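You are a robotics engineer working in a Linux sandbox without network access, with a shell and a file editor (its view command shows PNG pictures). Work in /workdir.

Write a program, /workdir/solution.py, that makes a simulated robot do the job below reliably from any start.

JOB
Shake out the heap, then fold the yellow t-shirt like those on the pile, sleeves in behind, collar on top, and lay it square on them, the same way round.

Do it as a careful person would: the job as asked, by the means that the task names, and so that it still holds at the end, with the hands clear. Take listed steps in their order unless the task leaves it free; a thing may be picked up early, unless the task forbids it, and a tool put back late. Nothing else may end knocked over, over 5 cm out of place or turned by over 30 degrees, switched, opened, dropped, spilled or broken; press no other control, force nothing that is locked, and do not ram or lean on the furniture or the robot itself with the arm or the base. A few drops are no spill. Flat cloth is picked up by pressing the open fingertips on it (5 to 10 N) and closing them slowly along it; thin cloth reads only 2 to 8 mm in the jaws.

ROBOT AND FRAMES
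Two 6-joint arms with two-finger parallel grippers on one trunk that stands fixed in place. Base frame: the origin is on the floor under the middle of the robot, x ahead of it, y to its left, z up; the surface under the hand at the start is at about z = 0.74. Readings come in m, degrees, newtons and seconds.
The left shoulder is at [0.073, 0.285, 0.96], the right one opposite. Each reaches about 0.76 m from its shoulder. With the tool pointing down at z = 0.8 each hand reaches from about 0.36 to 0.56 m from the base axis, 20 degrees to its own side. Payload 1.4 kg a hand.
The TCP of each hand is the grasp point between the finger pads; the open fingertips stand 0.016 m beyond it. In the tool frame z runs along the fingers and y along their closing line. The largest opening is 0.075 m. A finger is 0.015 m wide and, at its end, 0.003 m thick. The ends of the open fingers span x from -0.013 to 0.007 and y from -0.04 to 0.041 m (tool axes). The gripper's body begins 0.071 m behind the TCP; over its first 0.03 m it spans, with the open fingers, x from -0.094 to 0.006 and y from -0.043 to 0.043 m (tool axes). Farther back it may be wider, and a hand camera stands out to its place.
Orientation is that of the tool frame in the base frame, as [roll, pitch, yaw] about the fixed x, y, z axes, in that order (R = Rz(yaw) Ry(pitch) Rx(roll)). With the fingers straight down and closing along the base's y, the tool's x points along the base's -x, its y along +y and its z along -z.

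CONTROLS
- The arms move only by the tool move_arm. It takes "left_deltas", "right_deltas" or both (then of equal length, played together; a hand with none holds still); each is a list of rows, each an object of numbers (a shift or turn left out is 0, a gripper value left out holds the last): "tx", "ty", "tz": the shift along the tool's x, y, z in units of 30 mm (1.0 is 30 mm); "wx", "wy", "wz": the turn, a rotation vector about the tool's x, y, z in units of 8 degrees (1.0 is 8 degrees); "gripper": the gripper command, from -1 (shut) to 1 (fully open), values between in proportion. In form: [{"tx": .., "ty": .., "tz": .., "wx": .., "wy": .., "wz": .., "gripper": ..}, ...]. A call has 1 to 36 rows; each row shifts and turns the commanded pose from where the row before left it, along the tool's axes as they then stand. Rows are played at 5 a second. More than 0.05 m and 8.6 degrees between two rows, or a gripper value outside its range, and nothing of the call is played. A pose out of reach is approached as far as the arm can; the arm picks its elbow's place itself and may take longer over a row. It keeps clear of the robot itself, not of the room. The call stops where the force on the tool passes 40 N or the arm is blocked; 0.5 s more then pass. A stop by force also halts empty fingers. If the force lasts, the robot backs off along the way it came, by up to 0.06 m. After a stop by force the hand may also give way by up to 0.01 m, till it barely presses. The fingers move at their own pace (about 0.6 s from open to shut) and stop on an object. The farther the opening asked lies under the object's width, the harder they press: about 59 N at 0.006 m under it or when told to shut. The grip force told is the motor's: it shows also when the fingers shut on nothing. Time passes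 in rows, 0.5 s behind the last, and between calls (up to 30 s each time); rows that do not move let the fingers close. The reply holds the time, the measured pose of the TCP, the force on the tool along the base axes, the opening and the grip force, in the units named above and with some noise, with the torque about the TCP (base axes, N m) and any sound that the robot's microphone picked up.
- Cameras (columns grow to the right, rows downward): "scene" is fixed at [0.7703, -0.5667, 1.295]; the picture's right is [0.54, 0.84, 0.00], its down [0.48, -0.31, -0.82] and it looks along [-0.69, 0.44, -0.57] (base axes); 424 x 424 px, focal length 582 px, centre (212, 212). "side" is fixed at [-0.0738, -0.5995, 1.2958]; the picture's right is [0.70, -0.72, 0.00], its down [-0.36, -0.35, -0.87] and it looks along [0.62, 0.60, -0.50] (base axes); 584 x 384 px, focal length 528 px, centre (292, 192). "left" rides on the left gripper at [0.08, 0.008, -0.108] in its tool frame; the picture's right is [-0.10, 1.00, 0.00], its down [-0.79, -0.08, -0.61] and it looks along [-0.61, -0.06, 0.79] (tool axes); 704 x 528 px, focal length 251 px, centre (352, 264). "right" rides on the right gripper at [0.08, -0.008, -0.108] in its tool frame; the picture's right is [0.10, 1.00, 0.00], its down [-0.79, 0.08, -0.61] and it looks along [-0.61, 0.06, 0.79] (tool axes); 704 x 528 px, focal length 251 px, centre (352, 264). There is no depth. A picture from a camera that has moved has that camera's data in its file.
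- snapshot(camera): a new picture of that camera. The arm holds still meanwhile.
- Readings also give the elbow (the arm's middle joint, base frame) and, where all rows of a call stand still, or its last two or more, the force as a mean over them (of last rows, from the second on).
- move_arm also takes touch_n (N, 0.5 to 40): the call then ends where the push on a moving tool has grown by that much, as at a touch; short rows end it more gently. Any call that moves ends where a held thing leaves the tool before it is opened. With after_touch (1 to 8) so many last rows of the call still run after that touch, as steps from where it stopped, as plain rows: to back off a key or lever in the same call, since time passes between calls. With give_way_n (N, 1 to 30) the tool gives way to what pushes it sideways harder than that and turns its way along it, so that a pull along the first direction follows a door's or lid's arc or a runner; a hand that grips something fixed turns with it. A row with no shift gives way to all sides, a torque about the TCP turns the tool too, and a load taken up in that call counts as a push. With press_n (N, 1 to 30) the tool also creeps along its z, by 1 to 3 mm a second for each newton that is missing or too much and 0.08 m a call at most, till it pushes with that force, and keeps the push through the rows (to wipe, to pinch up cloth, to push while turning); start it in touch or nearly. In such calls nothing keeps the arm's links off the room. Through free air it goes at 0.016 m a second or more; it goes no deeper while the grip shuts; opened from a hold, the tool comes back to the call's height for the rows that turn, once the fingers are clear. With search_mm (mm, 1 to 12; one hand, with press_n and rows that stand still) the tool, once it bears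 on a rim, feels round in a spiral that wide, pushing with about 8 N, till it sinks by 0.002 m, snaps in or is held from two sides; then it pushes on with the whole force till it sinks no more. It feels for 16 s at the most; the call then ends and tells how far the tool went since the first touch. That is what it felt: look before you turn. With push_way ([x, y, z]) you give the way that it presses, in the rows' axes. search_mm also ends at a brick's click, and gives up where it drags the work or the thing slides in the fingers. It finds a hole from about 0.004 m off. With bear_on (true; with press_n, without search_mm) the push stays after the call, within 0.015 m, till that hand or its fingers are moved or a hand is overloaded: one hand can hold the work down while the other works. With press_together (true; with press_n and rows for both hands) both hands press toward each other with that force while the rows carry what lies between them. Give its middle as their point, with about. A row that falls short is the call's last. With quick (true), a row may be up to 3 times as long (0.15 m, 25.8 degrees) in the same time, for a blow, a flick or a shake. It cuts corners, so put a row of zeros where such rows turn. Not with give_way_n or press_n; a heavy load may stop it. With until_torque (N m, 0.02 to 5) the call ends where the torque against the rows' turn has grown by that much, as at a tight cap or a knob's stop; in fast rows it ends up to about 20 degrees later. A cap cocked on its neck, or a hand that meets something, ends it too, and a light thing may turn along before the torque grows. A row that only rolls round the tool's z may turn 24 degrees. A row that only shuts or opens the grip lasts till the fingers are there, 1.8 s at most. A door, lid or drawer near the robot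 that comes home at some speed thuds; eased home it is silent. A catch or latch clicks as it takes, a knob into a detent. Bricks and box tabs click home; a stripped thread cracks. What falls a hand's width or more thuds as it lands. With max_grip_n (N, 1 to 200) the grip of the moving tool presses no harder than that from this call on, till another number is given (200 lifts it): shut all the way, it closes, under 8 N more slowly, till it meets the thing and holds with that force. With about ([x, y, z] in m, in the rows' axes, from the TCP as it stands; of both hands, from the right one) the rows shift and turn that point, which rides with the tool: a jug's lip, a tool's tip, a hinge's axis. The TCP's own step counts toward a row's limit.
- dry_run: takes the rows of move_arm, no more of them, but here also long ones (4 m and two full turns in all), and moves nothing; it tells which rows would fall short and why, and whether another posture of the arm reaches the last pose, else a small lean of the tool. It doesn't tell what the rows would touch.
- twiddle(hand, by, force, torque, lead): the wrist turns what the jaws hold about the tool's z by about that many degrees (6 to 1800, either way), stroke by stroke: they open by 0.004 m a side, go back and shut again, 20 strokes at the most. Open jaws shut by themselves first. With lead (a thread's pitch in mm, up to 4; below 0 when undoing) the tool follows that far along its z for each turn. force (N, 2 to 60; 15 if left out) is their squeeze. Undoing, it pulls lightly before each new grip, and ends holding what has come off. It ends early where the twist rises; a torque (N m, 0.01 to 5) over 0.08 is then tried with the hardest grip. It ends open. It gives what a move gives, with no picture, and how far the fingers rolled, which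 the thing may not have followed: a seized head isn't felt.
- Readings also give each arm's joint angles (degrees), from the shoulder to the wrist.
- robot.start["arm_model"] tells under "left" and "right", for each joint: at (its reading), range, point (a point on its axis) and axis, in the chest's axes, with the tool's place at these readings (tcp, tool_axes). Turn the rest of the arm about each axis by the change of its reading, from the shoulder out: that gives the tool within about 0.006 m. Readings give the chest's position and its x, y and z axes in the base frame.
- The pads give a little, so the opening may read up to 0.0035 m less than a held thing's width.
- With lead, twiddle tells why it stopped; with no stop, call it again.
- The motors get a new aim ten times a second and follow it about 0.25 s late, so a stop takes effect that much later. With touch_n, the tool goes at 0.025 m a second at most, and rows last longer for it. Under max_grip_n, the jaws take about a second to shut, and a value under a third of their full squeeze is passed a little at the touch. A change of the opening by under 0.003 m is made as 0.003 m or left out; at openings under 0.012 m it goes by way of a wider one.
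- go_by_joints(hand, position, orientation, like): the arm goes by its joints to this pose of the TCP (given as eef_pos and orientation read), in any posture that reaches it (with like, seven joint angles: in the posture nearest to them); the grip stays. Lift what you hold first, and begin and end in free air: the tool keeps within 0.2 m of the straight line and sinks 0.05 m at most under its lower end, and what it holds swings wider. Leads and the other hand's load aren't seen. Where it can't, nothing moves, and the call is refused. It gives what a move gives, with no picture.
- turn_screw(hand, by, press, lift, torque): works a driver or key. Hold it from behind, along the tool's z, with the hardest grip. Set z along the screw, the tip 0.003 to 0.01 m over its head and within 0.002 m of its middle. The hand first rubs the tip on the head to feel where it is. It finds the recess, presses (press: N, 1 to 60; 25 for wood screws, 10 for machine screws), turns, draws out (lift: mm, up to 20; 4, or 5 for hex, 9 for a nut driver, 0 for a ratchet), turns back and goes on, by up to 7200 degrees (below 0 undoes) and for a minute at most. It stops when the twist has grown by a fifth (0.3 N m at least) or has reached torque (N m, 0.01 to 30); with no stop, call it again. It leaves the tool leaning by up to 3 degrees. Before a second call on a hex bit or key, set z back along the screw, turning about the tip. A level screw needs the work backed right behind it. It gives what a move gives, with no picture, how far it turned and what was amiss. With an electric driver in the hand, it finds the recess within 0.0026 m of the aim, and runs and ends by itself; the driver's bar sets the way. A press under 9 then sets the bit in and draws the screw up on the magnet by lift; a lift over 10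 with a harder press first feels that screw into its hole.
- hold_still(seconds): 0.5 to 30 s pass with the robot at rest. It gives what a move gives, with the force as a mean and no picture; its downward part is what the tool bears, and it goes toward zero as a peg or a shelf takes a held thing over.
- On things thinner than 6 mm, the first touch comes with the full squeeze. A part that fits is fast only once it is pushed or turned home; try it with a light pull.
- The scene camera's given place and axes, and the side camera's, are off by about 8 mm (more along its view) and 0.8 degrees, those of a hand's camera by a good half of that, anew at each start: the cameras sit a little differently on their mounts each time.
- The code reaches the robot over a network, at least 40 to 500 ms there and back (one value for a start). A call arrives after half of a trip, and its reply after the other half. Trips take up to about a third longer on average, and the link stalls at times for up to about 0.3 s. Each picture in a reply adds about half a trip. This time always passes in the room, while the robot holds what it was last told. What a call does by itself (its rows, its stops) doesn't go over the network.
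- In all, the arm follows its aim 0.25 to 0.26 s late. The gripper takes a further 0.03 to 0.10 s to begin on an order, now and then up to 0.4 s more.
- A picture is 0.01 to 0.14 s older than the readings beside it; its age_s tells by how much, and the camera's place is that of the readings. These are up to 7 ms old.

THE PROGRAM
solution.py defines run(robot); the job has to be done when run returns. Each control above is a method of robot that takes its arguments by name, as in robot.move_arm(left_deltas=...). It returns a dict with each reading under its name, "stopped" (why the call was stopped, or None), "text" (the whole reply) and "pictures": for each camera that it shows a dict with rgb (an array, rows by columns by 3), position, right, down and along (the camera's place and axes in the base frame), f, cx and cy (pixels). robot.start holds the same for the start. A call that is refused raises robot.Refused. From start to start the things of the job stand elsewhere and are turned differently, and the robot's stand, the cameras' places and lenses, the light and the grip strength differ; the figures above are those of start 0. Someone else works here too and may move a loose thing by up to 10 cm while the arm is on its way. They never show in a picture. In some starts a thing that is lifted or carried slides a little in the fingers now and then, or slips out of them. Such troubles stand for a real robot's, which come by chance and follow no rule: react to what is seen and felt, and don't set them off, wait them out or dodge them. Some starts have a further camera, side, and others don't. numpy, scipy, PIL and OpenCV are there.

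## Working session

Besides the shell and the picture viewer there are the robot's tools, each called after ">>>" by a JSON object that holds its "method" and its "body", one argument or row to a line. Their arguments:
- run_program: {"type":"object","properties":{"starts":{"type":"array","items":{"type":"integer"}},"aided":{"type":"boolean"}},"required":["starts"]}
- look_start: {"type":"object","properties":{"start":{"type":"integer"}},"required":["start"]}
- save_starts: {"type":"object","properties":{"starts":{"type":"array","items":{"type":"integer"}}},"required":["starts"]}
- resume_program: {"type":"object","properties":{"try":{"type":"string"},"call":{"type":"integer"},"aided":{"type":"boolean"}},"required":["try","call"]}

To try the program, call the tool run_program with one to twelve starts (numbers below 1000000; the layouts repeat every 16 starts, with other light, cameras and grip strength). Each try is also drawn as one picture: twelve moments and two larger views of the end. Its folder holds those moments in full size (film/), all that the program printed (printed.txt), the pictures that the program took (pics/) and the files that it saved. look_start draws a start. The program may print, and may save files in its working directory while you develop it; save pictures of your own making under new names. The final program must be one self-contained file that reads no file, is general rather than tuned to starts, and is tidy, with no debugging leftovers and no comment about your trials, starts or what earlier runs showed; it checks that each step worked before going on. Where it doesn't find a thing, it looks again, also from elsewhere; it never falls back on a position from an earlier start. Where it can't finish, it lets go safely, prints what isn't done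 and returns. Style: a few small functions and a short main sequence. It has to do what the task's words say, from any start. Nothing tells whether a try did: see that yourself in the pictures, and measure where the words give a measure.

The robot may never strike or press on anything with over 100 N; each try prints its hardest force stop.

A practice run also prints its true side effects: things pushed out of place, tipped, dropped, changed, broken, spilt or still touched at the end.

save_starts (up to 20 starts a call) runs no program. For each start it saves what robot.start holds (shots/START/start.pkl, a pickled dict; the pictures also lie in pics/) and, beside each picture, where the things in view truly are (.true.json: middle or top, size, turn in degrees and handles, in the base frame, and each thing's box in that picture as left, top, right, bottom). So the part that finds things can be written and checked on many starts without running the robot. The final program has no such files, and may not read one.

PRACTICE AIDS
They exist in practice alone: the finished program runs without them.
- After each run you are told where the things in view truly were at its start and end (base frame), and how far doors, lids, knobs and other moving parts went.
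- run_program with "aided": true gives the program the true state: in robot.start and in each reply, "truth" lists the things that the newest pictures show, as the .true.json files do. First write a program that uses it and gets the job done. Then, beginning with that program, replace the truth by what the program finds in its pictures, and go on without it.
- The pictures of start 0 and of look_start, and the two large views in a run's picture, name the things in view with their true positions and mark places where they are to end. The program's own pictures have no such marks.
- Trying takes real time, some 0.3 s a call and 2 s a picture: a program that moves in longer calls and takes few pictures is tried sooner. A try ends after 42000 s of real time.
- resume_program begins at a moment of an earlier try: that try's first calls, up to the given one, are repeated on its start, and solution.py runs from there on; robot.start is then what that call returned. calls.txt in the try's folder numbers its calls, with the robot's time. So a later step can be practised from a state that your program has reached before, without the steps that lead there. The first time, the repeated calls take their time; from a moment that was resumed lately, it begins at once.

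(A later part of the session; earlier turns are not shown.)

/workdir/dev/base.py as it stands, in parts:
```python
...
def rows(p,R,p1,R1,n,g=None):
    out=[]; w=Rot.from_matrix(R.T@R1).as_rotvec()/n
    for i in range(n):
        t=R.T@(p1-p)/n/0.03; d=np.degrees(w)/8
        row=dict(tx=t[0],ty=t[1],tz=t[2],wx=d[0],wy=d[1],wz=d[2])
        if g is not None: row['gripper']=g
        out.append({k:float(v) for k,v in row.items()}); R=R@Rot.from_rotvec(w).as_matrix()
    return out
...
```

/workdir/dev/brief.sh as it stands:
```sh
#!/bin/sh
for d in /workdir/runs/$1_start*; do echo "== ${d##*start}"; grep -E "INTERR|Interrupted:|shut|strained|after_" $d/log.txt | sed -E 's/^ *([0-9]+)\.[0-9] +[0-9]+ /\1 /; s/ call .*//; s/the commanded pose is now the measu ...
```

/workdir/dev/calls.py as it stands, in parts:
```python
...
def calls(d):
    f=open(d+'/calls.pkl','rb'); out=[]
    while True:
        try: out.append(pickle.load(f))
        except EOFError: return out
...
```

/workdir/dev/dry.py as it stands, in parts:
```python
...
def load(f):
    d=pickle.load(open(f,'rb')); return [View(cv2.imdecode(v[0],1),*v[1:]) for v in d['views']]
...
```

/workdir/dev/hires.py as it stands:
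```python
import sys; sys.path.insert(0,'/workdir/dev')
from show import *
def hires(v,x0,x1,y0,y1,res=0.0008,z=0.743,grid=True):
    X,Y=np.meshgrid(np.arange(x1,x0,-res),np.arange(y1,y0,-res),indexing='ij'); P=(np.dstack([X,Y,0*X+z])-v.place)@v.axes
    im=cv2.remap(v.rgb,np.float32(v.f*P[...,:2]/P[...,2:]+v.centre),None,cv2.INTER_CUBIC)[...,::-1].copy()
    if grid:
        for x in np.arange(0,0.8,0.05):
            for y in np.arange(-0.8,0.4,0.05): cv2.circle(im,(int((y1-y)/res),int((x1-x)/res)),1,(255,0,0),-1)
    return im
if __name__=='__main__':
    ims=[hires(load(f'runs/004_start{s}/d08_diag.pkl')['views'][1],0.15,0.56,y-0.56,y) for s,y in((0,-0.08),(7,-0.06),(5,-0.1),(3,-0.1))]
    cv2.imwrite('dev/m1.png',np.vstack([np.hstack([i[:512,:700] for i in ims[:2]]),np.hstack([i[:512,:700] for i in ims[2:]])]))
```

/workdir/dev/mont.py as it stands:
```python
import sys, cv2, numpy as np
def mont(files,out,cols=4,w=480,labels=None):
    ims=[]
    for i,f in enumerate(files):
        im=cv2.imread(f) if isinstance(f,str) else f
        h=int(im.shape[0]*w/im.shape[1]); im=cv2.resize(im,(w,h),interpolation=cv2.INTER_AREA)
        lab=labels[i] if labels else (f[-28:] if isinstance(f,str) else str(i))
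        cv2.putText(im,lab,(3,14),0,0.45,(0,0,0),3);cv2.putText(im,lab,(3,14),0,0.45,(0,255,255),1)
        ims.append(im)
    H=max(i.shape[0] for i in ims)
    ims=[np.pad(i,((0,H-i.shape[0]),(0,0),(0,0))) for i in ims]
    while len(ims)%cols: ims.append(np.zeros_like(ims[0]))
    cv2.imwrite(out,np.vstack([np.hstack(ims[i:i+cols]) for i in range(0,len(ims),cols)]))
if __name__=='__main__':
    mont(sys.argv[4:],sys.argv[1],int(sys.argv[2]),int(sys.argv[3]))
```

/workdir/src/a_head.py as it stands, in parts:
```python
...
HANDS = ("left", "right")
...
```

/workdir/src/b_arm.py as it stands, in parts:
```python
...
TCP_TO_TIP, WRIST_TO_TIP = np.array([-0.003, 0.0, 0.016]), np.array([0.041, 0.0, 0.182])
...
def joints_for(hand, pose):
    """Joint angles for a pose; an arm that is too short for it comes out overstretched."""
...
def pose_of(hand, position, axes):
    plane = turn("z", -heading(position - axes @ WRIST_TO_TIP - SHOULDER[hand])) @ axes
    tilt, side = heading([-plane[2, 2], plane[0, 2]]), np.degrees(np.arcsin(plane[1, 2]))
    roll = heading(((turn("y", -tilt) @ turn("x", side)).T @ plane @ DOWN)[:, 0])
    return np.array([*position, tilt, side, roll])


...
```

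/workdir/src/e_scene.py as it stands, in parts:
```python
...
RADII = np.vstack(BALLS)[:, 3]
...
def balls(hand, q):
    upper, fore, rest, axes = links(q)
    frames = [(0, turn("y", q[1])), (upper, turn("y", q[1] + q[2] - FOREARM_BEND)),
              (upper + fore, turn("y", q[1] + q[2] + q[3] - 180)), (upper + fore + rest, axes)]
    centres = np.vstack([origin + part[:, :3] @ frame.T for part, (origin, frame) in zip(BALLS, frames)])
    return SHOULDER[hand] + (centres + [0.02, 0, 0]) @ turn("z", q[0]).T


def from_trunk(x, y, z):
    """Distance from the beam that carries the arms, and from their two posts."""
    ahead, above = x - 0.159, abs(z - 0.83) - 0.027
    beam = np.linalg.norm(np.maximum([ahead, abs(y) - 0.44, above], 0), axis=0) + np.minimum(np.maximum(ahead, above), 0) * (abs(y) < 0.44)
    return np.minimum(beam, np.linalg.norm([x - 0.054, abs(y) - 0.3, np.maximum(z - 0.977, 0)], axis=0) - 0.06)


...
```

```bash
cd /workdir && dev/brief.sh 011 | cut -c1-1100; python3 dev/show.py dev/m1.png 6 270 $(ls runs/011_start*/d*_after_shake.pkl)
```

```text
== 0
33 >None | 45 R3.8 | 60 L3.8 | 78 R3. | 106 >shake | 120 R3.5 | 135 L3.5 | 152 R4.3 | 186 >shake | 197 L3. R3.2 | 228 >sleeves | 240 L1.9 R3.5 | 271 >flat | 287 L1.6 R2.2 | 317 >sides | 324 !! left hand row 25 (row 25: the arm would meet the robot's body; short by 4. m and 0.0 degrees) | 338 >flat! | 345 !! left hand row 25 (row 25: the arm would meet the robot's body; short by 0.011 m and 2.0 degrees) | 358 >flat! | 365 !! left hand row 27 (row 27: the arm would meet the robot's body; short by 0.02 m and 4.0 degrees) | 379 >flat! | 392 R4.6 | 408 L2.4 | 425 R2.7 | 460 >shake | 
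== 1
34 >None | 48 R3.6 | 63 L4.7 | 80 R3.1 | 114 >shake | 127 R3.8 | 144 L3.4 | 162 R2.5 | 193 >shake | 205 !! right hand row 34 (row 34: the arm would meet the robot's body; short by 0.028 m and 2.0 degrees) | 220 >shake! | 231 !! right hand row 34 (row 34: the arm would meet the robot's body; short by 0.012 m and 1.0 degrees) | 246 >shake! | 258 !! right hand row 34 (row 34: the arm would meet the robot's body; short by 0.029 m and 2.0 degrees) | 
== 10
42 >None | 56 R0.0 | 56 !! EMPTY | 73 >shake! | 87 R3.6 | 104 L6.6 | 124 R2. | 159 >shake | 176 R4.6 | 194 L2.6 | 213 R3.6 | 253 >shake | 263 L3. R3.3 | 300 >sleeves | 315 R4.6 | 333 L2.3 | 352 R3.6 | 388 >shake | 393 strained False [0.205-0.077j] 0.728 282 1.8 [-14.814 -0.629 2.851] | 404 R1.7 | 410 !! right hand row 3 (row 3: the arm can't take that pose from this posture; short by 5. m and 0.0 degrees) | 433 >shake! | 
== 11
32 >None | 44 R4.5 | 60 L2.6 | 76 R4.5 | 108 >shake | 116 L2.6 R3.5 | 151 >sleeves | 161 L1.9 R3.2 | 167 !! EMPTY | 191 >flat! | 203 R0.0 | 203 !! EMPTY | 218 >shake! | 236 R1.9 | 251 L2.6 | 267 R4.5 | 300 >shake | 303 strained False [0.202-0.093j] 0.728 281 3.2 [-13.426 3.501 -13.561] | 313 R2.9 | 328 L3.8 | 345 R3.8 | 378 >shake | 387 L2.2 R3.5 | 418 >sleeves | 
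== 2
34 >None | 47 R4.4 | 62 L2.5 | 79 R2.7 | 116 >shake | 116 strained False [0.376-0.15j 0.384-0.502j] 0.728 272 1.8 [-0.665 0.326 -2.881 0. 0. -0. ] | 124 L1.7 R3.6 | 159 >sleeves | 159 strained False [0.394-0.129j 0.476-0.418j] 0.728 272 1.7 [-0.45 4.699 -4.128 0. 0. -0. ] | 170 L0.0 R3.8 | 170 !! EMPTY | 187 >flat! | 187 strained False [0.4 -0.137j 0.473-0.416j] 0.728 272 1.9 [-0.385 6.373 -0.257 0. 0. -0. ] | 198 L0.8 R3.6 | 204 !! EMPTY | 228 >flat! | 241 R0.0 | 241 !! EMPTY | 257 >shake! | 270 R4.4 | 286 L3.8 | 308 R2.3 | 341 >shake | 352 L2.1 R3.2 | 382 >flat | 391 L3.8 R2.7 | 422 >flat | 
== 3
38 >None | 51 R3.7 | 58 !! right hand row 7 (row 7: the arm can't take that pose from this posture; short by 3. m and 0.0 degrees) | 80 >shake! | 94 R3.9 | 110 L4.1 | 128 R4.8 | 158 >shake | 172 R1.8 | 187 L4.4 | 205 R2.1 | 219 !! left hand row 3 (row 3: joint 4 at its end (1 is at the shoulder); short by 4. m and 0.0 degrees) | 243 >shake! | 256 R4.4 | 272 L0.0 | 272 !! EMPTY | 298 >shake! | 312 R2.1 | 329 L2.5 | 346 R2.1 | 382 >shake | 395 R3. | 413 L1.8 | 430 R1.8 | 437 !! right hand row 1 (row 1: the arm can't take that pose from this posture; short by 0.013 m and 1.0 degrees) | 460 >shake! | 
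== 4
30 >None | 41 R4.7 | 56 L3.1 | 78 R4.7 | 109 >shake | 113 strained False [0.2-0.124j] 0.728 267 3.0 [-19.329 39.755 111.848] | 126 R4.4 | 141 L3.6 | 157 R3.9 | 190 >shake | 194 strained False [0.204-0.119j] 0.728 298 3.1 [11.386 41.078 64.213] | 204 !! stopped in row 7 (right hand): the force on the tool passed its limit at 40 N (the readings are from after the stop);  |  scene.look(rig); DUMP(rig, 'after_%s' % last, scene.views) | <run_path>.Interrupted: stopped in row 4 (right hand): the arm was blocked (hand on the robot's body);  | 
== 5
32 >None | 44 R5.1 | 58 L4.9 | 75 R2.7 | 108 >shake | 117 L2.4 R4.3 | 150 >sleeves | 153 strained False [0.205-0.071j] 0.728 265 3.1 [-2.672 3.63 15.487] | 161 !! right hand row 33 (row 33: the arm would meet the robot's body; short by 0.016 m and 0.0 degrees) | 175 >shake! | 179 strained False [0.205-0.071j] 0.728 298 2.9 [21.37 37.388 49.055] | 191 R3. | 207 L2.7 | 224 R2.2 | 255 >shake | 259 strained False [0.204-0.039j] 0.728 298 3.0 [24.268 35.852 43.801] | 267 !! right hand row 35 (row 35: the arm would meet the robot's body; short by 7. m and 0.0 degrees) | 281 >shake! | 285 strained False [0.204-0.041j] 0.728 298 3.0 [24.308 35.797 43.831] | 293 !! right hand row 35 (row 35: the arm would meet the robot's body; short by 0.037 m and 1.0 degrees) | 308 >shake! | 312 strained False [0.204-0.039j] 0.728 298 3.0 [24.53 35.656 43.455] | 320 !! right hand row 35 (row 35: the arm would meet the robot's body; short by 0.011 m and 0.0 degrees) | 
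== 6
31 >None | 44 R2.9 | 59 L4. | 76 R2.7 | 109 >shake | 121 L2.2 R3.4 | 151 >flat | 164 L2.5 R4. | 166 !! left hand row 7 (row 7: the arm would meet the other arm; short by 0.019 m and 2.0 degrees) | <run_path>.Interrupted: left hand row 7 (row 7: the arm would meet the other arm; short by 0.019 m and 2.0 degrees) | <run_path>.Interrupted: left hand row 4 (row 4: the arm would meet the other arm; short by 0.024 m and 0.0 degrees) | 
== 7
37 >None | 50 R2.9 | 67 L2.4 | 85 R0.0 | 85 !! EMPTY | 107 >shake! | 121 R0.7 | 121 !! EMPTY | 137 >shake! | 151 R0.0 | 151 !! EMPTY | 
== 8
31 >None | 43 R4.2 | 59 L4.6 | 76 R3.5 | 104 >shake | 116 R3.9 | 130 L3.9 | 146 R3.2 | 179 >shake | 192 R2.9 | 206 L2.3 | 223 R4.2 | 255 >shake | 268 R3.9 | 284 L4. | 300 R2.9 | 330 >shake | 343 R2.7 | 359 L3.8 | 377 R3.6 | 410 >shake | 
== 9
44 >None | 58 R3.5 | 74 L3.5 | 95 R1.9 | 134 >shake | 139 strained False [0.212+0.034j] 0.728 265 1.7 [-1.237 2.163 7.006] | 147 !! right hand row 35 (row 35: the arm would meet the robot's body; short by 0.035 m and 4.0 degrees) | 164 >shake! | 168 strained False [0.212+0.034j] 0.728 265 1.8 [-1.264 2.212 7.026] | 176 !! right hand row 35 (row 35: the arm would meet the robot's body; short by 0.038 m and 4.0 degrees) | 193 >shake! | 197 strained False [0.212+0.036j] 0.728 265 1.7 [-1.188 2.111 6.883] | 205 !! right hand row 34 (row 34: the arm would meet the robot's body; short by 5. m and 0.0 degrees) | 
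```

View /workdir/dev/m1.png

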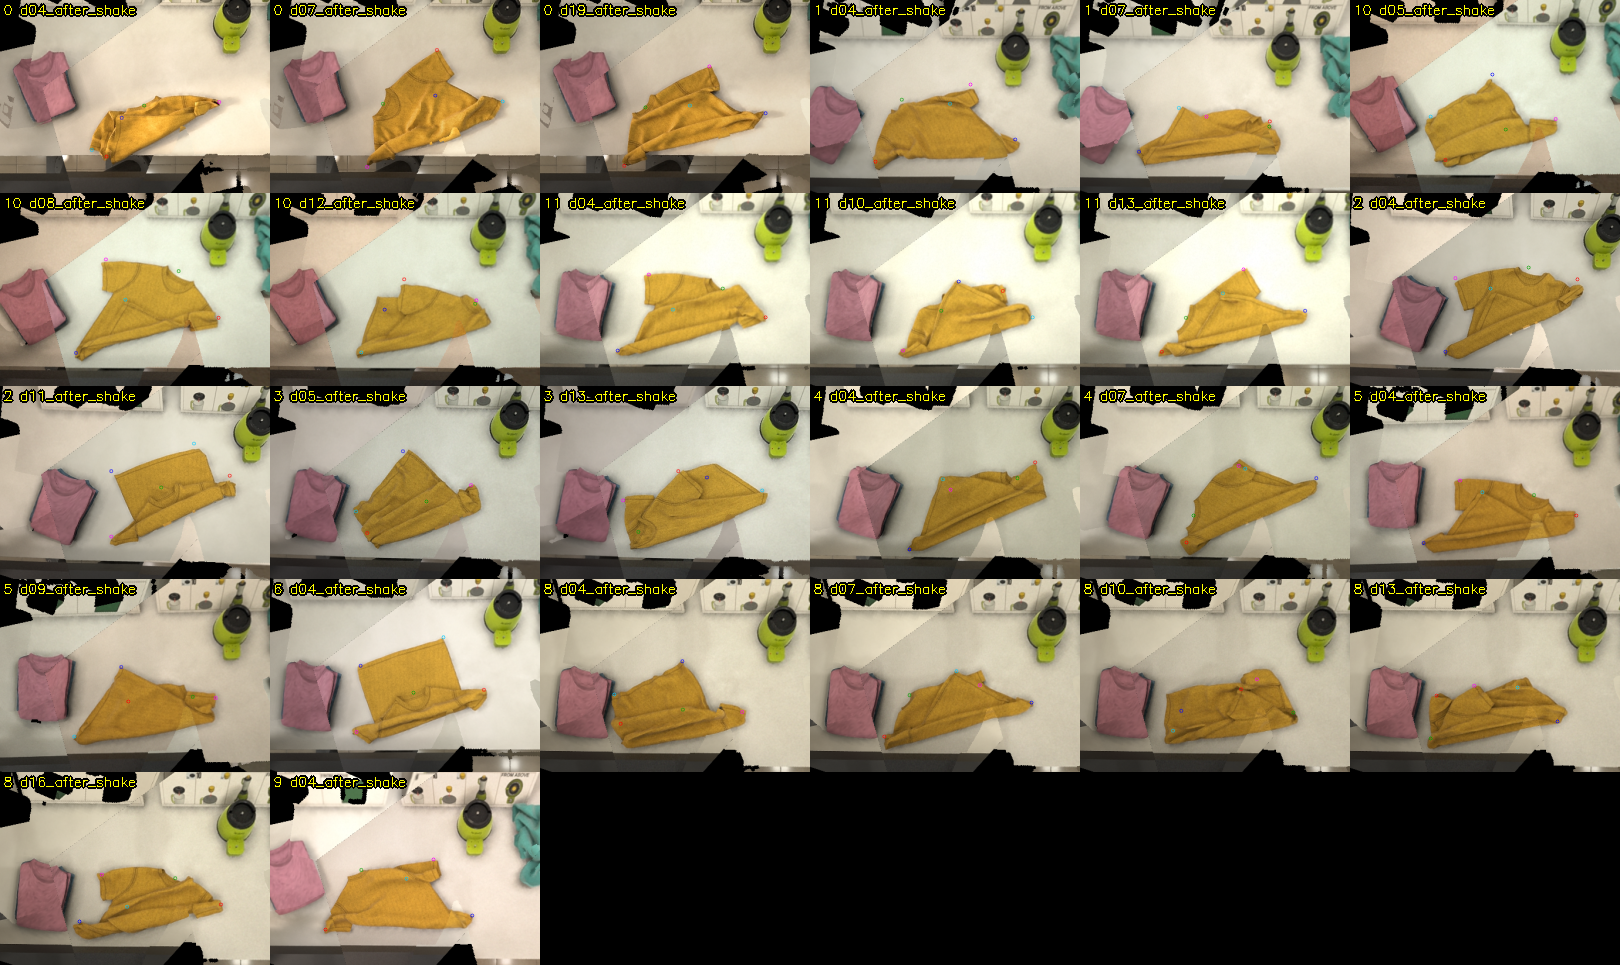

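```bash
cd /workdir && python3 dev/show.py dev/m1.png 6 270 $(ls runs/009_start*/d*_after_shake.pkl) && python3 dev/show.py dev/m2.png 5 320 $(ls runs/011_start*/d*_after_sleeves.pkl runs/011_start*/d*_after_flat.pkl runs/011_start*/d*_after_sides.pkl) runs/011_start0/d*_side.jpg
```

```text
(no output)
```

View /workdir/dev/m1.png

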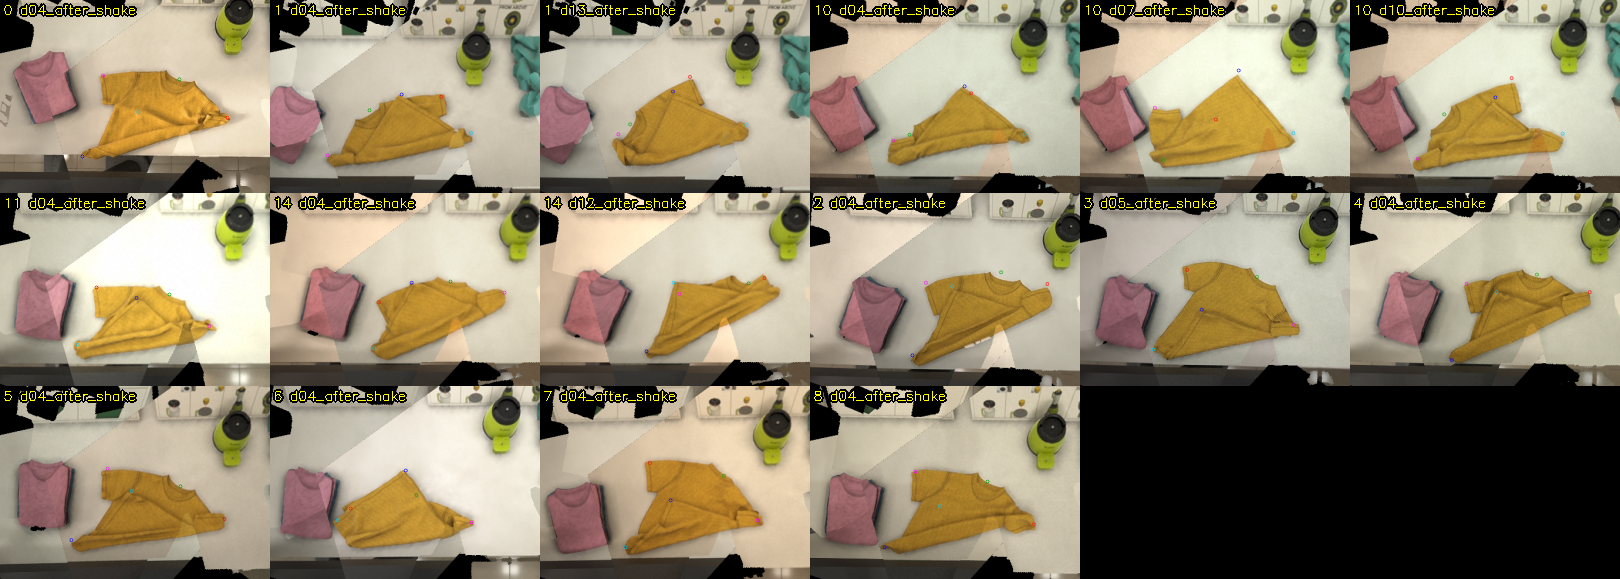

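View /workdir/dev/m2.png

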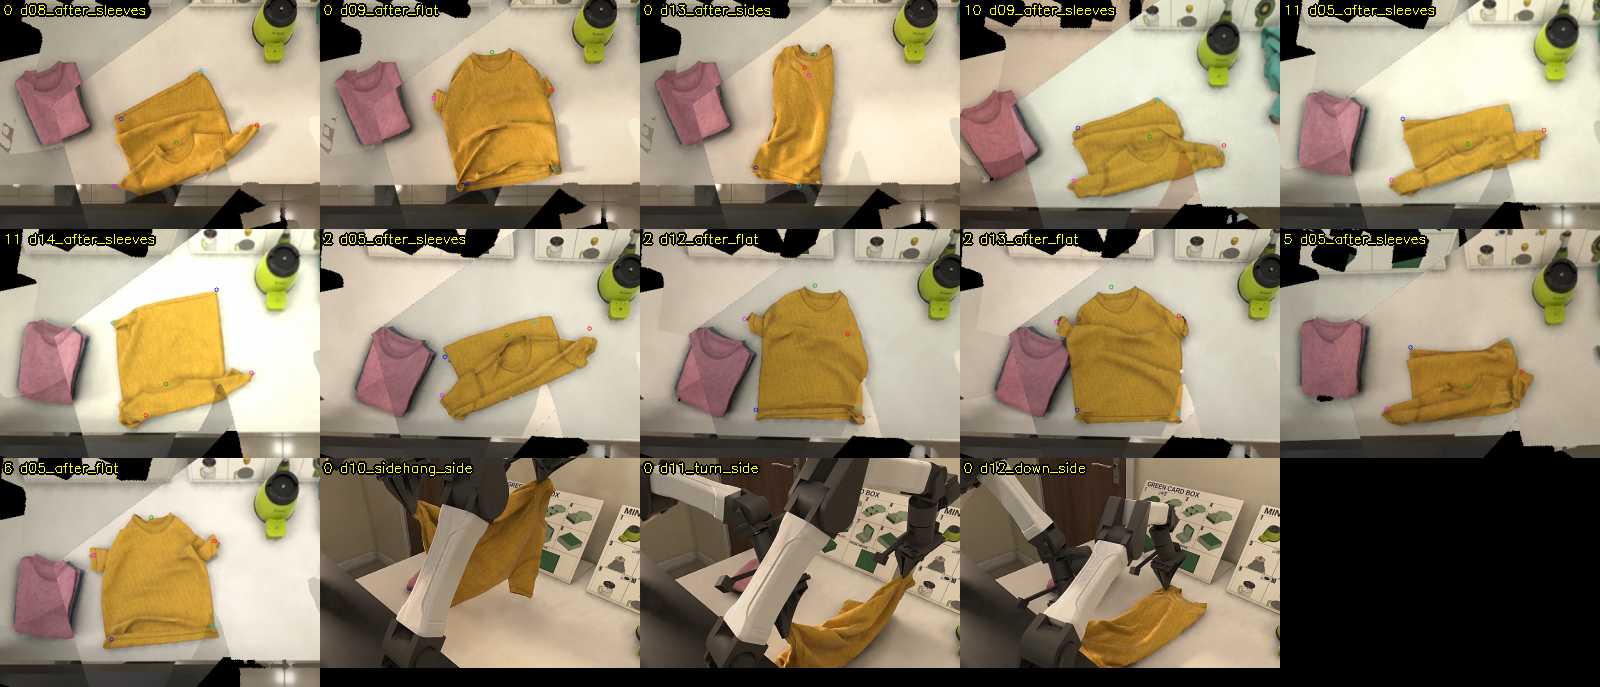

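```bash
cd /workdir
grep -A12 "after_flat" runs/011_start0/log.txt | cut -c1-330 | head -14; grep -A6 "after_flat" runs/011_start6/log.txt | cut -c1-330
python3 - <<'EOF'
import sys; sys.path.insert(0,'/workdir/dev')
from hires import *
a=[hires(load(f'runs/011_start0/{n}.pkl')['views'][1],0.12,0.68,-0.55,0.0,res=0.0011) for n in ('d09_after_flat','d13_after_sides')]
b=[cv2.resize(cv2.imread(f'runs/011_start0/{n}_scene.jpg'),(500,500)) for n in ('d10_sidehang','d11_turn','d12_down')]
s=cv2.resize(cv2.imread('runs/011_start0/d11_turn_side.jpg')[:,100:484],(500,500))
cv2.imwrite('dev/m1.png',np.vstack([np.hstack([i[:500,:500] for i in a]+[s]),np.hstack(b)]))
EOF
```

```text
 271.6  3050 d09_after_flat call 116 open 0.76 own [[0.21, -0.184, 0.754], [0.251, -0.438, 0.764], [0.481, -0.428, 0.742], [0.456, -0.089, 0.744]] neck [0.589, -0.257, 0.742] top 0.772
 271.6  3050 {'STRIP': ((0.32-0.45j), -79, (0.46), np.False_), 'FLAT': ((0.59-0.25j), 8, (0.84), np.True_), 'HEM': ((0.62-0.23j), 11, (0.89), np.True_), 'LEFT_TOP': ((0.2-0.2j), 165, (0.68), np.True_), 'RIGHT_TOP': ((0.24-0.42j), -144, (0.71), np.False_)} pile (0.54+0.115j) 22
 279.0  3066 pressed {'left': ((14.1), 3.5, [0.198, -0.214, 0.74, -0.259, -20.632, 89.521]), 'right': ((5.5), 1.0, [0.543, -0.168, 0.74, 7.986, -0.998, -7.134])}
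 287.4  3183 shut [('left', 0.0016), ('right', 0.0022)]
 293.4  3255 d10_sidehang call 123 open 0.21 own [[0.246, -0.112, 1.11], [0.228, -0.178, 0.868], [0.533, -0.225, 0.79], [0.536, -0.141, 0.983]] neck [0.602, -0.201, 1.033] top 1.126
 297.2  3296 d11_turn call 126 open 0.36 own [[0.224, -0.284, 0.9], [0.205, -0.254, 0.742], [0.541, -0.245, 0.741], [0.508, -0.318, 0.783]] neck [0.58, -0.357, 0.829] top 0.925
 301.7  3365 d12_down call 129 open 0.45 own [[0.258, -0.103, 0.757], [0.204, -0.219, 0.741], [0.544, -0.235, 0.741], [0.524, -0.244, 0.761]] neck [0.582, -0.26, 0.742] top 0.782
 317.7  3401 d13_after_sides call 135 open 0.46 own [[0.255, -0.094, 0.759], [0.204, -0.219, 0.741], [0.544, -0.235, 0.741], [0.522, -0.246, 0.761]] neck [0.582, -0.264, 0.742] top 0.778
 317.7  3402 {'STRIP': ((0.2-0.18j), 171, (0.7), np.False_), 'FLAT': ((0.62-0.17j), -8, (0.43), np.False_), 'HEM': ((0.42+0.12j), 81, (0.75), np.False_), 'LEFT_TOP': ((0.34-0.31j), -114, (0.64), np.False_), 'RIGHT_TOP': ((0.46-0.3j), -76, (0.59), np.False_)} pile (0.54+0.115j) 22
 324.9  3406 INTERRUPTED left hand out of reach, approached as far as the arm can: row 25 (row 25: the arm would meet the robot's body; short by 0.004 m and 0.0 degrees)
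 338.1  3418 d14_after_flat! call 141 open 0.46 own [[0.255, -0.094, 0.759], [0.204, -0.219, 0.741], [0.544, -0.235, 0.741], [0.522, -0.246, 0.761]] neck [0.582, -0.264, 0.742] top 0.778
 338.1  3419 {'STRIP': ((0.2-0.18j), 171, (0.7), np.False_), 'FLAT': ((0.62-0.17j), -8, (0.43), np.False_), 'HEM': ((0.42+0.12j), 81, (0.75), np.False_), 'LEFT_TOP': ((0.34-0.31j), -114, (0.64), np.False_), 'RIGHT_TOP': ((0.46-0.3j), -75, (0.62), np.False_)} pile (0.541+0.115j) 22
 345.2  3424 INTERRUPTED left hand out of reach, approached as far as the arm can: row 25 (row 25: the arm would meet the robot's body; short by 0.011 m and 2.0 degrees)
 358.1  3435 d15_after_flat! call 147 open 0.46 own [[0.255, -0.094, 0.759], [0.204, -0.219, 0.741], [0.544, -0.235, 0.741], [0.522, -0.246, 0.761]] neck [0.582, -0.264, 0.742] top 0.778
 151.7  1610 d05_after_flat call 74 open 0.73 own [[0.217, -0.083, 0.761], [0.254, -0.374, 0.754], [0.499, -0.379, 0.741], [0.458, -0.033, 0.741]] neck [0.569, -0.197, 0.748] top 0.775
 151.7  1610 {'STRIP': ((0.28-0.05j), 96, (0.49), np.False_), 'FLAT': ((0.57-0.2j), 3, (0.79), np.True_), 'HEM': ((0.62-0.18j), 6, (0.96), np.True_), 'LEFT_TOP': ((0.46-0.07j), 66, (0.74), np.False_), 'RIGHT_TOP': ((0.23-0.33j), -147, (0.72), np.False_)} pile (0.447+0.085j) -7
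 160.7  1637 pressed {'left': ((10.2), 2.4, [0.208, -0.13, 0.74, -9.19, -18.062, 62.451]), 'right': ((5.7), 0.0, [0.522, -0.113, 0.74, 4.417, -1.484, -18.535])}
 164.3  1735 shut [('left', 0.0025), ('right', 0.004)]
 166.8  1789 INTERRUPTED left hand out of reach, approached as far as the arm can: row 7 (row 7: the arm would meet the other arm; short by 0.019 m and 2.0 degrees)
 168.4  1815 Traceback (most recent call last):
  File "solution.py", line 942, in main
```

View /workdir/dev/m1.png

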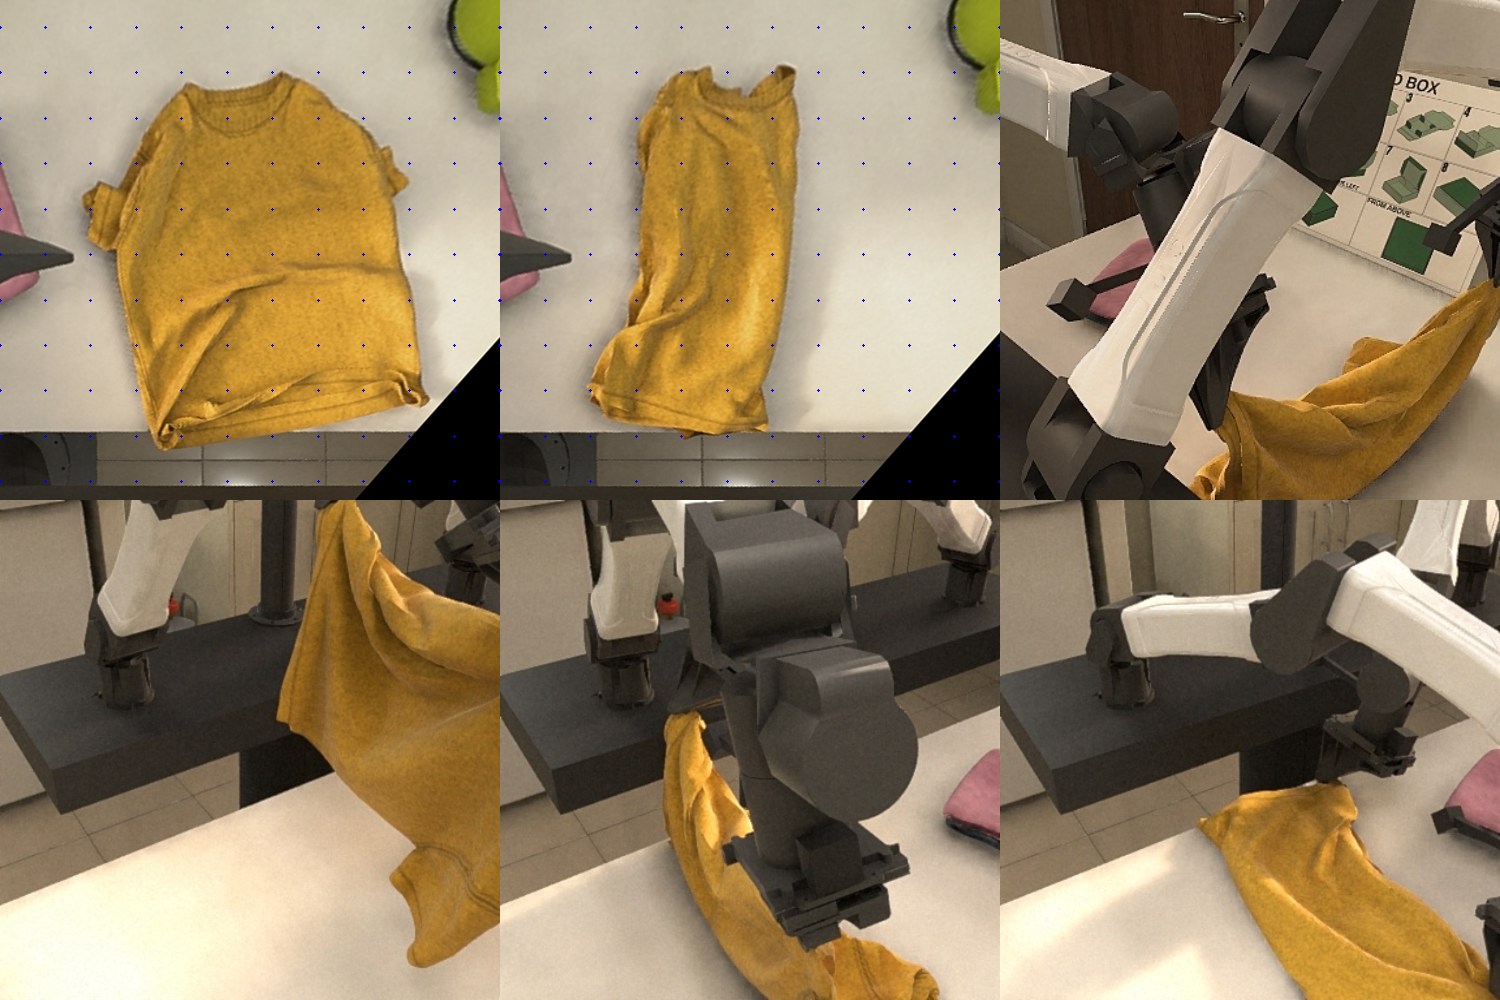

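```bash
cd /workdir && cat > dev/stops.py <<'EOF'
import pickle,glob,re,sys,numpy as np
exec(''.join(open(f).read() for f in sorted(glob.glob('/workdir/src/[a-e]_*.py'))))
np.set_printoptions(precision=3,suppress=True,linewidth=200)
for f in sorted(glob.glob('/workdir/runs/%s_*/calls.pkl'%sys.argv[1])):
    fh=open(f,'rb')
    try:
        while True:
            c=pickle.load(fh); r=c[3]
            if 'out of reach' in r['text'] or r['stopped']:
                q={};P={}
                for h in HANDS:
                    a=Rotation.from_euler('xyz',r[h+'_orientation'],degrees=True).as_matrix(); P[h]=pose_of(h,r[h+'_eef_pos']+a@TCP_TO_TIP,a); q[h]=joints_for(h,P[h])
                l,rr=(balls(h,q[h]) for h in HANDS); g=np.linalg.norm(l[:,None]-rr,axis=2)-RADII[:,None]-RADII+.014
                h='left' if 'left hand' in (r['stopped'] or r['text']) else 'right'; t=from_trunk(*balls(h,q[h]).T)-RADII; t[:3]=1
                why=re.findall(r'row \d+: ([^;]*); short by ([\d.]+)',r['text'])
                print(f.split('/')[-2][4:],c[0],h,(why[0][0][-16:],why[0][1]) if why else r['stopped'][:60],'arm %.3f'%g.min(),divmod(int(g.argmin()),16),'trunk %.3f'%t.min(),t.argmin(),P[h].round(2),q[h].round(0),'w',r[h+'_gripper_width'])
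    except EOFError: pass
EOF
python3 dev/stops.py 011 | cut -c1-230
```

```text
start0 136 left ("the robot's body", '0.004') arm -0.003 (7, 1) trunk 0.016 10 [  0.22  -0.27   0.82  41.46 -13.9  -11.38] [-71.  49.  78.  12. -14. -11.] w 0.04
start0 142 left ("the robot's body", '0.011') arm -0.003 (7, 1) trunk 0.019 10 [  0.22  -0.27   0.79  24.93 -12.95 -15.27] [-71.  69.  38.  48. -13. -15.] w 0.04
start0 148 left ("the robot's body", '0.02') arm -0.003 (7, 1) trunk 0.018 10 [  0.22  -0.27   0.8   27.17 -12.27 -11.3 ] [-71.  65.  46.  43. -12. -11.] w 0.04
start1 95 right ("the robot's body", '0.028') arm 0.160 (8, 7) trunk 0.022 9 [0.21 0.04 0.81 1.29 3.53 5.1 ] [65. 37. 90. 51.  4.  5.] w 0.0304
start1 102 right ("the robot's body", '0.012') arm 0.167 (8, 7) trunk 0.017 9 [0.22 0.04 0.79 1.03 4.43 6.11] [64. 39. 92. 48.  4.  6.] w 0.0301
start1 109 right ("the robot's body", '0.029') arm 0.161 (8, 7) trunk 0.021 9 [0.21 0.04 0.81 1.38 3.54 5.29] [65. 37. 91. 51.  4.  5.] w 0.0299
start10 155 right ('rom this posture', '0.005') arm 0.411 (3, 3) trunk 0.127 3 [ 0.38 -0.21  1.43 89.73  1.25  0.87] [14.  2. 23. 66.  1.  1.] w 0.0017
start3 33 right ('rom this posture', '0.003') arm 0.411 (3, 3) trunk 0.125 3 [ 0.37 -0.2   1.42 86.8  -2.17 -3.28] [18.  3. 20. 70. -2. -3.] w 0.0037
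start3 94 left ('at the shoulder)', '0.004') arm 0.284 (10, 3) trunk 0.140 3 [ 0.37  0.02  1.19 42.93 -1.32 16.53] [-40.  23.  27.  87.  -1.  17.] w 0.0039
start3 170 right ('rom this posture', '0.013') arm 0.256 (10, 3) trunk 0.136 3 [ 0.53 -0.43  1.21 52.16  7.88 35.25] [-15.  32.  17.  80.   8.  35.] w 0.0018
start4 98 right stopped in row 7 (right hand): the force on the tool passed  arm 0.352 (3, 3) trunk 0.010 11 [ 0.21 -0.11  0.75  9.32 40.13 71.79] [ 29.  17. 153.   1.  40.  72.] w 0.0304
start4 99 right stopped in row 4 (right hand): the arm was blocked (hand on  arm 0.381 (3, 3) trunk 0.023 9 [ 0.23 -0.15  0.78 11.   35.92 65.48] [ 21.   3. 156.  11.  36.  65.] w 0.0749
start5 81 right ("the robot's body", '0.016') arm 0.243 (10, 7) trunk 0.020 8 [ 0.21 -0.07  0.84 -2.3   5.31 13.47] [ 56.  17. 114.  51.   5.  13.] w 0.03
start5 120 right ("the robot's body", '0.007') arm 0.311 (0, 11) trunk 0.018 8 [ 0.21 -0.04  0.83 23.12 37.83 42.96] [ 43.   2. 143.  12.  38.  43.] w 0.0297
start5 127 right ("the robot's body", '0.037') arm 0.303 (0, 11) trunk 0.024 8 [ 0.2  -0.04  0.86 24.26 37.28 41.75] [ 44.  -4. 140.  19.  37.  42.] w 0.0302
start5 134 right ("the robot's body", '0.011') arm 0.309 (0, 11) trunk 0.018 8 [ 0.21 -0.04  0.83 23.78 37.95 42.8 ] [ 43.   1. 142.  12.  38.  43.] w 0.0305
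start6 78 left ('et the other arm', '0.019') arm -0.004 (6, 3) trunk 0.047 8 [ 0.21 -0.13  0.88  5.26 -2.92 64.81] [-65.  41.  68.  66.  -3.  65.] w 0.0024
start6 79 left ('et the other arm', '0.024') arm -0.004 (7, 2) trunk 0.046 8 [ 0.21 -0.13  0.88  5.03 -2.93 64.81] [-65.  41.  68.  66.  -3.  65.] w 0.0404
start9 64 right ("the robot's body", '0.035') arm 0.152 (8, 7) trunk 0.023 8 [ 0.21  0.04  0.82 -0.87  3.12  6.73] [65. 37. 88. 56.  3.  7.] w 0.0297
start9 71 right ("the robot's body", '0.038') arm 0.153 (8, 7) trunk 0.024 8 [ 0.21  0.04  0.82 -0.5   3.36  6.83] [65. 37. 88. 55.  3.  7.] w 0.0305
start9 78 right ("the robot's body", '0.005') arm 0.150 (10, 7) trunk 0.021 8 [ 0.21  0.04  0.83 -0.57  3.16  6.69] [66. 37. 87. 57.  3.  7.] w 0.0297
```

```bash
cd /workdir && cat > dev/rowsdata.py <<'EOF'
import pickle,glob,re,sys,numpy as np
exec(''.join(open(f).read() for f in sorted(glob.glob('/workdir/src/[a-e]_*.py'))))
np.set_printoptions(precision=3,suppress=True,linewidth=200)
OK=[];BAD=[]
for f in sorted(sum((glob.glob('/workdir/runs/%s_*/calls.pkl'%r) for r in sys.argv[1:]),[])):
    fh=open(f,'rb'); C=[]
    try:
        while True: C.append(pickle.load(fh))
    except EOFError: pass
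    for i,c in enumerate(C):
        if c[1]!='move_arm' or c[3]['stopped']: continue
        r=c[3]; n=len(c[2]['left_deltas']); m=re.search(r'(left|right) hand out of reach[^:]*: row (\d+)[^:]*: ([^;]*); short by ([\d.]+)',r['text'])
        if n==36 and not m: continue
        if m and (n==36 or 'meet' not in m[3]): continue
        cur={h:(c[4][h][0]-c[4][h][1]@TCP_TO_TIP,c[4][h][1]) for h in HANDS}
        for k in range(n-1,-1,-1):
            q={h:joints_for(h,pose_of(h,cur[h][0]+cur[h][1]@TCP_TO_TIP,cur[h][1])) for h in HANDS}
            w={h:(c[2][h+'_deltas'][k]['gripper']+1)*.0375 for h in HANDS}
            if not m or k<int(m[2])-1: OK.append((q,w,f))
            elif k==int(m[2])-1: BAD.append((q,w,f,m[1],m[3],float(m[4])))
            for h in HANDS:
                d=c[2][h+'_deltas'][k]; A=cur[h][1]@Rotation.from_rotvec(np.array([d['wx'],d['wy'],d['wz']])*8,degrees=True).as_matrix().T
                cur[h]=(cur[h][0]-A@np.array([d['tx'],d['ty'],d['tz']])*.03,A)
pickle.dump((OK,BAD),open('/workdir/dev/rows.pkl','wb'))
def ev(q):
    b={h:balls(h,q[h]) for h in HANDS}; g=np.linalg.norm(b['left'][:,None]-b['right'],axis=2)-RADII[:,None]-RADII+.014
    return g,{h:(from_trunk(*b[h].T)-RADII)[8:] for h in HANDS}
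E=[ev(o[0]) for o in OK]; print(len(E))
T=np.array([e[1][h] for e in E for h in HANDS]); print('ok trunk per ball, lowest 0/10/50th', [np.sort(T[:,k])[[0,10,50]] for k in range(8)])
g=np.array([e[0].min() for e in E]); print('ok arm',np.sort(g)[[0,3,10,30,100]])
for q,w,f,h,why,s in BAD:
    g,t=ev(q); print(f.split('/')[-2],h,why[-9:],s,'arm %.3f'%g.min(),divmod(int(g.argmin()),16),'trunk',t[h][:4],np.round(list(w.values()),2))
EOF
python3 dev/rowsdata.py 009 011
```

```text
23913
ok trunk per ball, lowest 0/10/50th [array([0.004, 0.011, 0.015]), array([0.01 , 0.013, 0.017]), array([0.006, 0.013, 0.014]), array([0.002, 0.012, 0.05 ]), array([0.007, 0.012, 0.031]), array([0.042, 0.046, 0.057]), array([0.006, 0.01 , 0.012]), array([0.016, 0.02 , 0.024])]
ok arm [-0.014 -0.011 -0.01  -0.007 -0.001]
009_start0 right other arm 0.011 arm 0.003 (12, 6) trunk [0.036 0.084 0.079 0.129] [0.08 0.03]
009_start0 right other arm 0.013 arm 0.003 (12, 6) trunk [0.035 0.084 0.079 0.129] [0.08 0.03]
009_start0 right other arm 0.013 arm 0.002 (12, 6) trunk [0.036 0.086 0.081 0.13 ] [0.08 0.03]
009_start1 left ot's body 0.035 arm 0.066 (6, 2) trunk [0.018 0.06  0.029 0.105] [0.03 0.03]
009_start11 left other arm 0.013 arm -0.012 (7, 15) trunk [0.081 0.119 0.091 0.171] [0. 0.]
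009_start11 right other arm 0.014 arm -0.005 (7, 15) trunk [0.229 0.254 0.234 0.316] [0.03 0.03]
009_start14 right other arm 0.008 arm 0.010 (12, 5) trunk [0.025 0.083 0.068 0.122] [0.08 0.03]
009_start14 right other arm 0.005 arm 0.008 (12, 5) trunk [0.024 0.083 0.069 0.12 ] [0.08 0.03]
009_start3 right other arm 0.01 arm 0.008 (12, 7) trunk [0.043 0.084 0.089 0.13 ] [0.08 0.03]
009_start3 right other arm 0.016 arm 0.009 (12, 7) trunk [0.042 0.083 0.089 0.129] [0.08 0.03]
009_start3 right other arm 0.005 arm 0.019 (12, 7) trunk [0.051 0.095 0.093 0.145] [0.08 0.03]
009_start4 right other arm 0.039 arm 0.006 (12, 6) trunk [0.145 0.14  0.168 0.203] [0.08 0.03]
009_start4 right other arm 0.037 arm 0.006 (12, 6) trunk [0.144 0.14  0.168 0.203] [0.08 0.03]
009_start6 left other arm 0.017 arm -0.015 (7, 6) trunk [0.116 0.178 0.129 0.173] [0. 0.]
009_start8 right other arm 0.017 arm 0.012 (12, 7) trunk [0.034 0.084 0.076 0.13 ] [0.08 0.03]
009_start8 right other arm 0.019 arm 0.011 (12, 7) trunk [0.035 0.084 0.077 0.131] [0.08 0.03]
009_start8 right other arm 0.018 arm 0.011 (12, 7) trunk [0.035 0.085 0.077 0.131] [0.08 0.03]
011_start0 left ot's body 0.004 arm -0.004 (7, 1) trunk [0.028 0.075 0.018 0.091] [0.04 0.04]
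011_start0 left ot's body 0.011 arm -0.004 (7, 1) trunk [0.029 0.077 0.017 0.071] [0.04 0.04]
011_start0 left ot's body 0.02 arm -0.004 (7, 1) trunk [0.03  0.076 0.017 0.078] [0.04 0.04]
011_start6 left other arm 0.019 arm -0.005 (7, 2) trunk [0.06  0.103 0.111 0.151] [0. 0.]
011_start6 left other arm 0.024 arm -0.015 (6, 3) trunk [0.064 0.109 0.115 0.156] [0.04 0.  ]
```

```bash
cd /workdir && for s in 5 7 11 1; do grep "after_flat" runs/009_start$s/log.txt | cut -c1-60; done; sed -n 1,4p runs/009_start5/calls.txt | cut -c1-150; sed -n 84,94p runs/009_start5/calls.txt | cut -c1-120; python3 - <<'EOF'
import sys; sys.path.insert(0,'/workdir/dev')
from show import *
# fingertip check: project modelled open fingertips into the hand pictures
ims=[]
for s in (0,2,6,11):
    d=load(sorted(glob.glob(f'/workdir/runs/011_start{s}/d01*.pkl'))[0])
    for v,h in ((d['views'][0],'right'),(d['views'][1],'left')):
        place,cam=d['mount'][h]; e=d['errors'][h]; C=Rotation.from_rotvec(e[9:],degrees=True).as_matrix()@cam; im=cv2.resize(v.rgb[...,::-1],None,fx=2,fy=2,interpolation=cv2.INTER_CUBIC)
        im=np.uint8(255*(im/255)**.6)
        for y in (-.0375,.0375):
            p=(np.array([0,y,0])-place-e[6:9])@C; u=(v.f*p[:2]/p[2]+v.centre+.25)*2; cv2.circle(im,tuple(np.int32(u.round())),2,(0,0,255),-1)
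        ims.append(im[440:620,520:890]); print(s,h,e[6:9]*1e3)
mont(ims,'/workdir/dev/m1.png',4,370)
EOF
```

```text
 186.3  1400 d06_after_flat call 91 open 0.85 own [[0.211, -
 205.3  1507 d06_after_flat call 96 open 0.88 own [[0.184, -
 189.4  1406 d06_after_flat call 93 open 0.83 own [[0.226, -
 196.8  1435 d06_after_flat call 93 open 0.81 own [[0.211, 0
1 0.1 s snapshot
2 0.2 s snapshot
3 3.1 s move_arm
4 3.2 s snapshot
84 166.9 s move_arm
85 171.2 s move_arm
86 173.5 s move_arm
87 179.3 s move_arm
88 179.4 s snapshot
89 179.5 s snapshot
90 186.3 s move_arm
91 186.4 s snapshot
92 193.2 s move_arm
93 195.8 s move_arm
94 197.8 s move_arm
0 right [ 2.859  0.932 -4.291]
0 left [ 2.177 10.133 -2.952]
2 right [ 4.055 -1.513 -2.734]
2 left [-1.753 -0.52   7.721]
6 right [ 0.15   4.012 -1.511]
6 left [-2.716  3.77   3.77 ]
11 right [-0.491  1.888 -3.379]
11 left [ 0.624 -2.985 -1.373]
```

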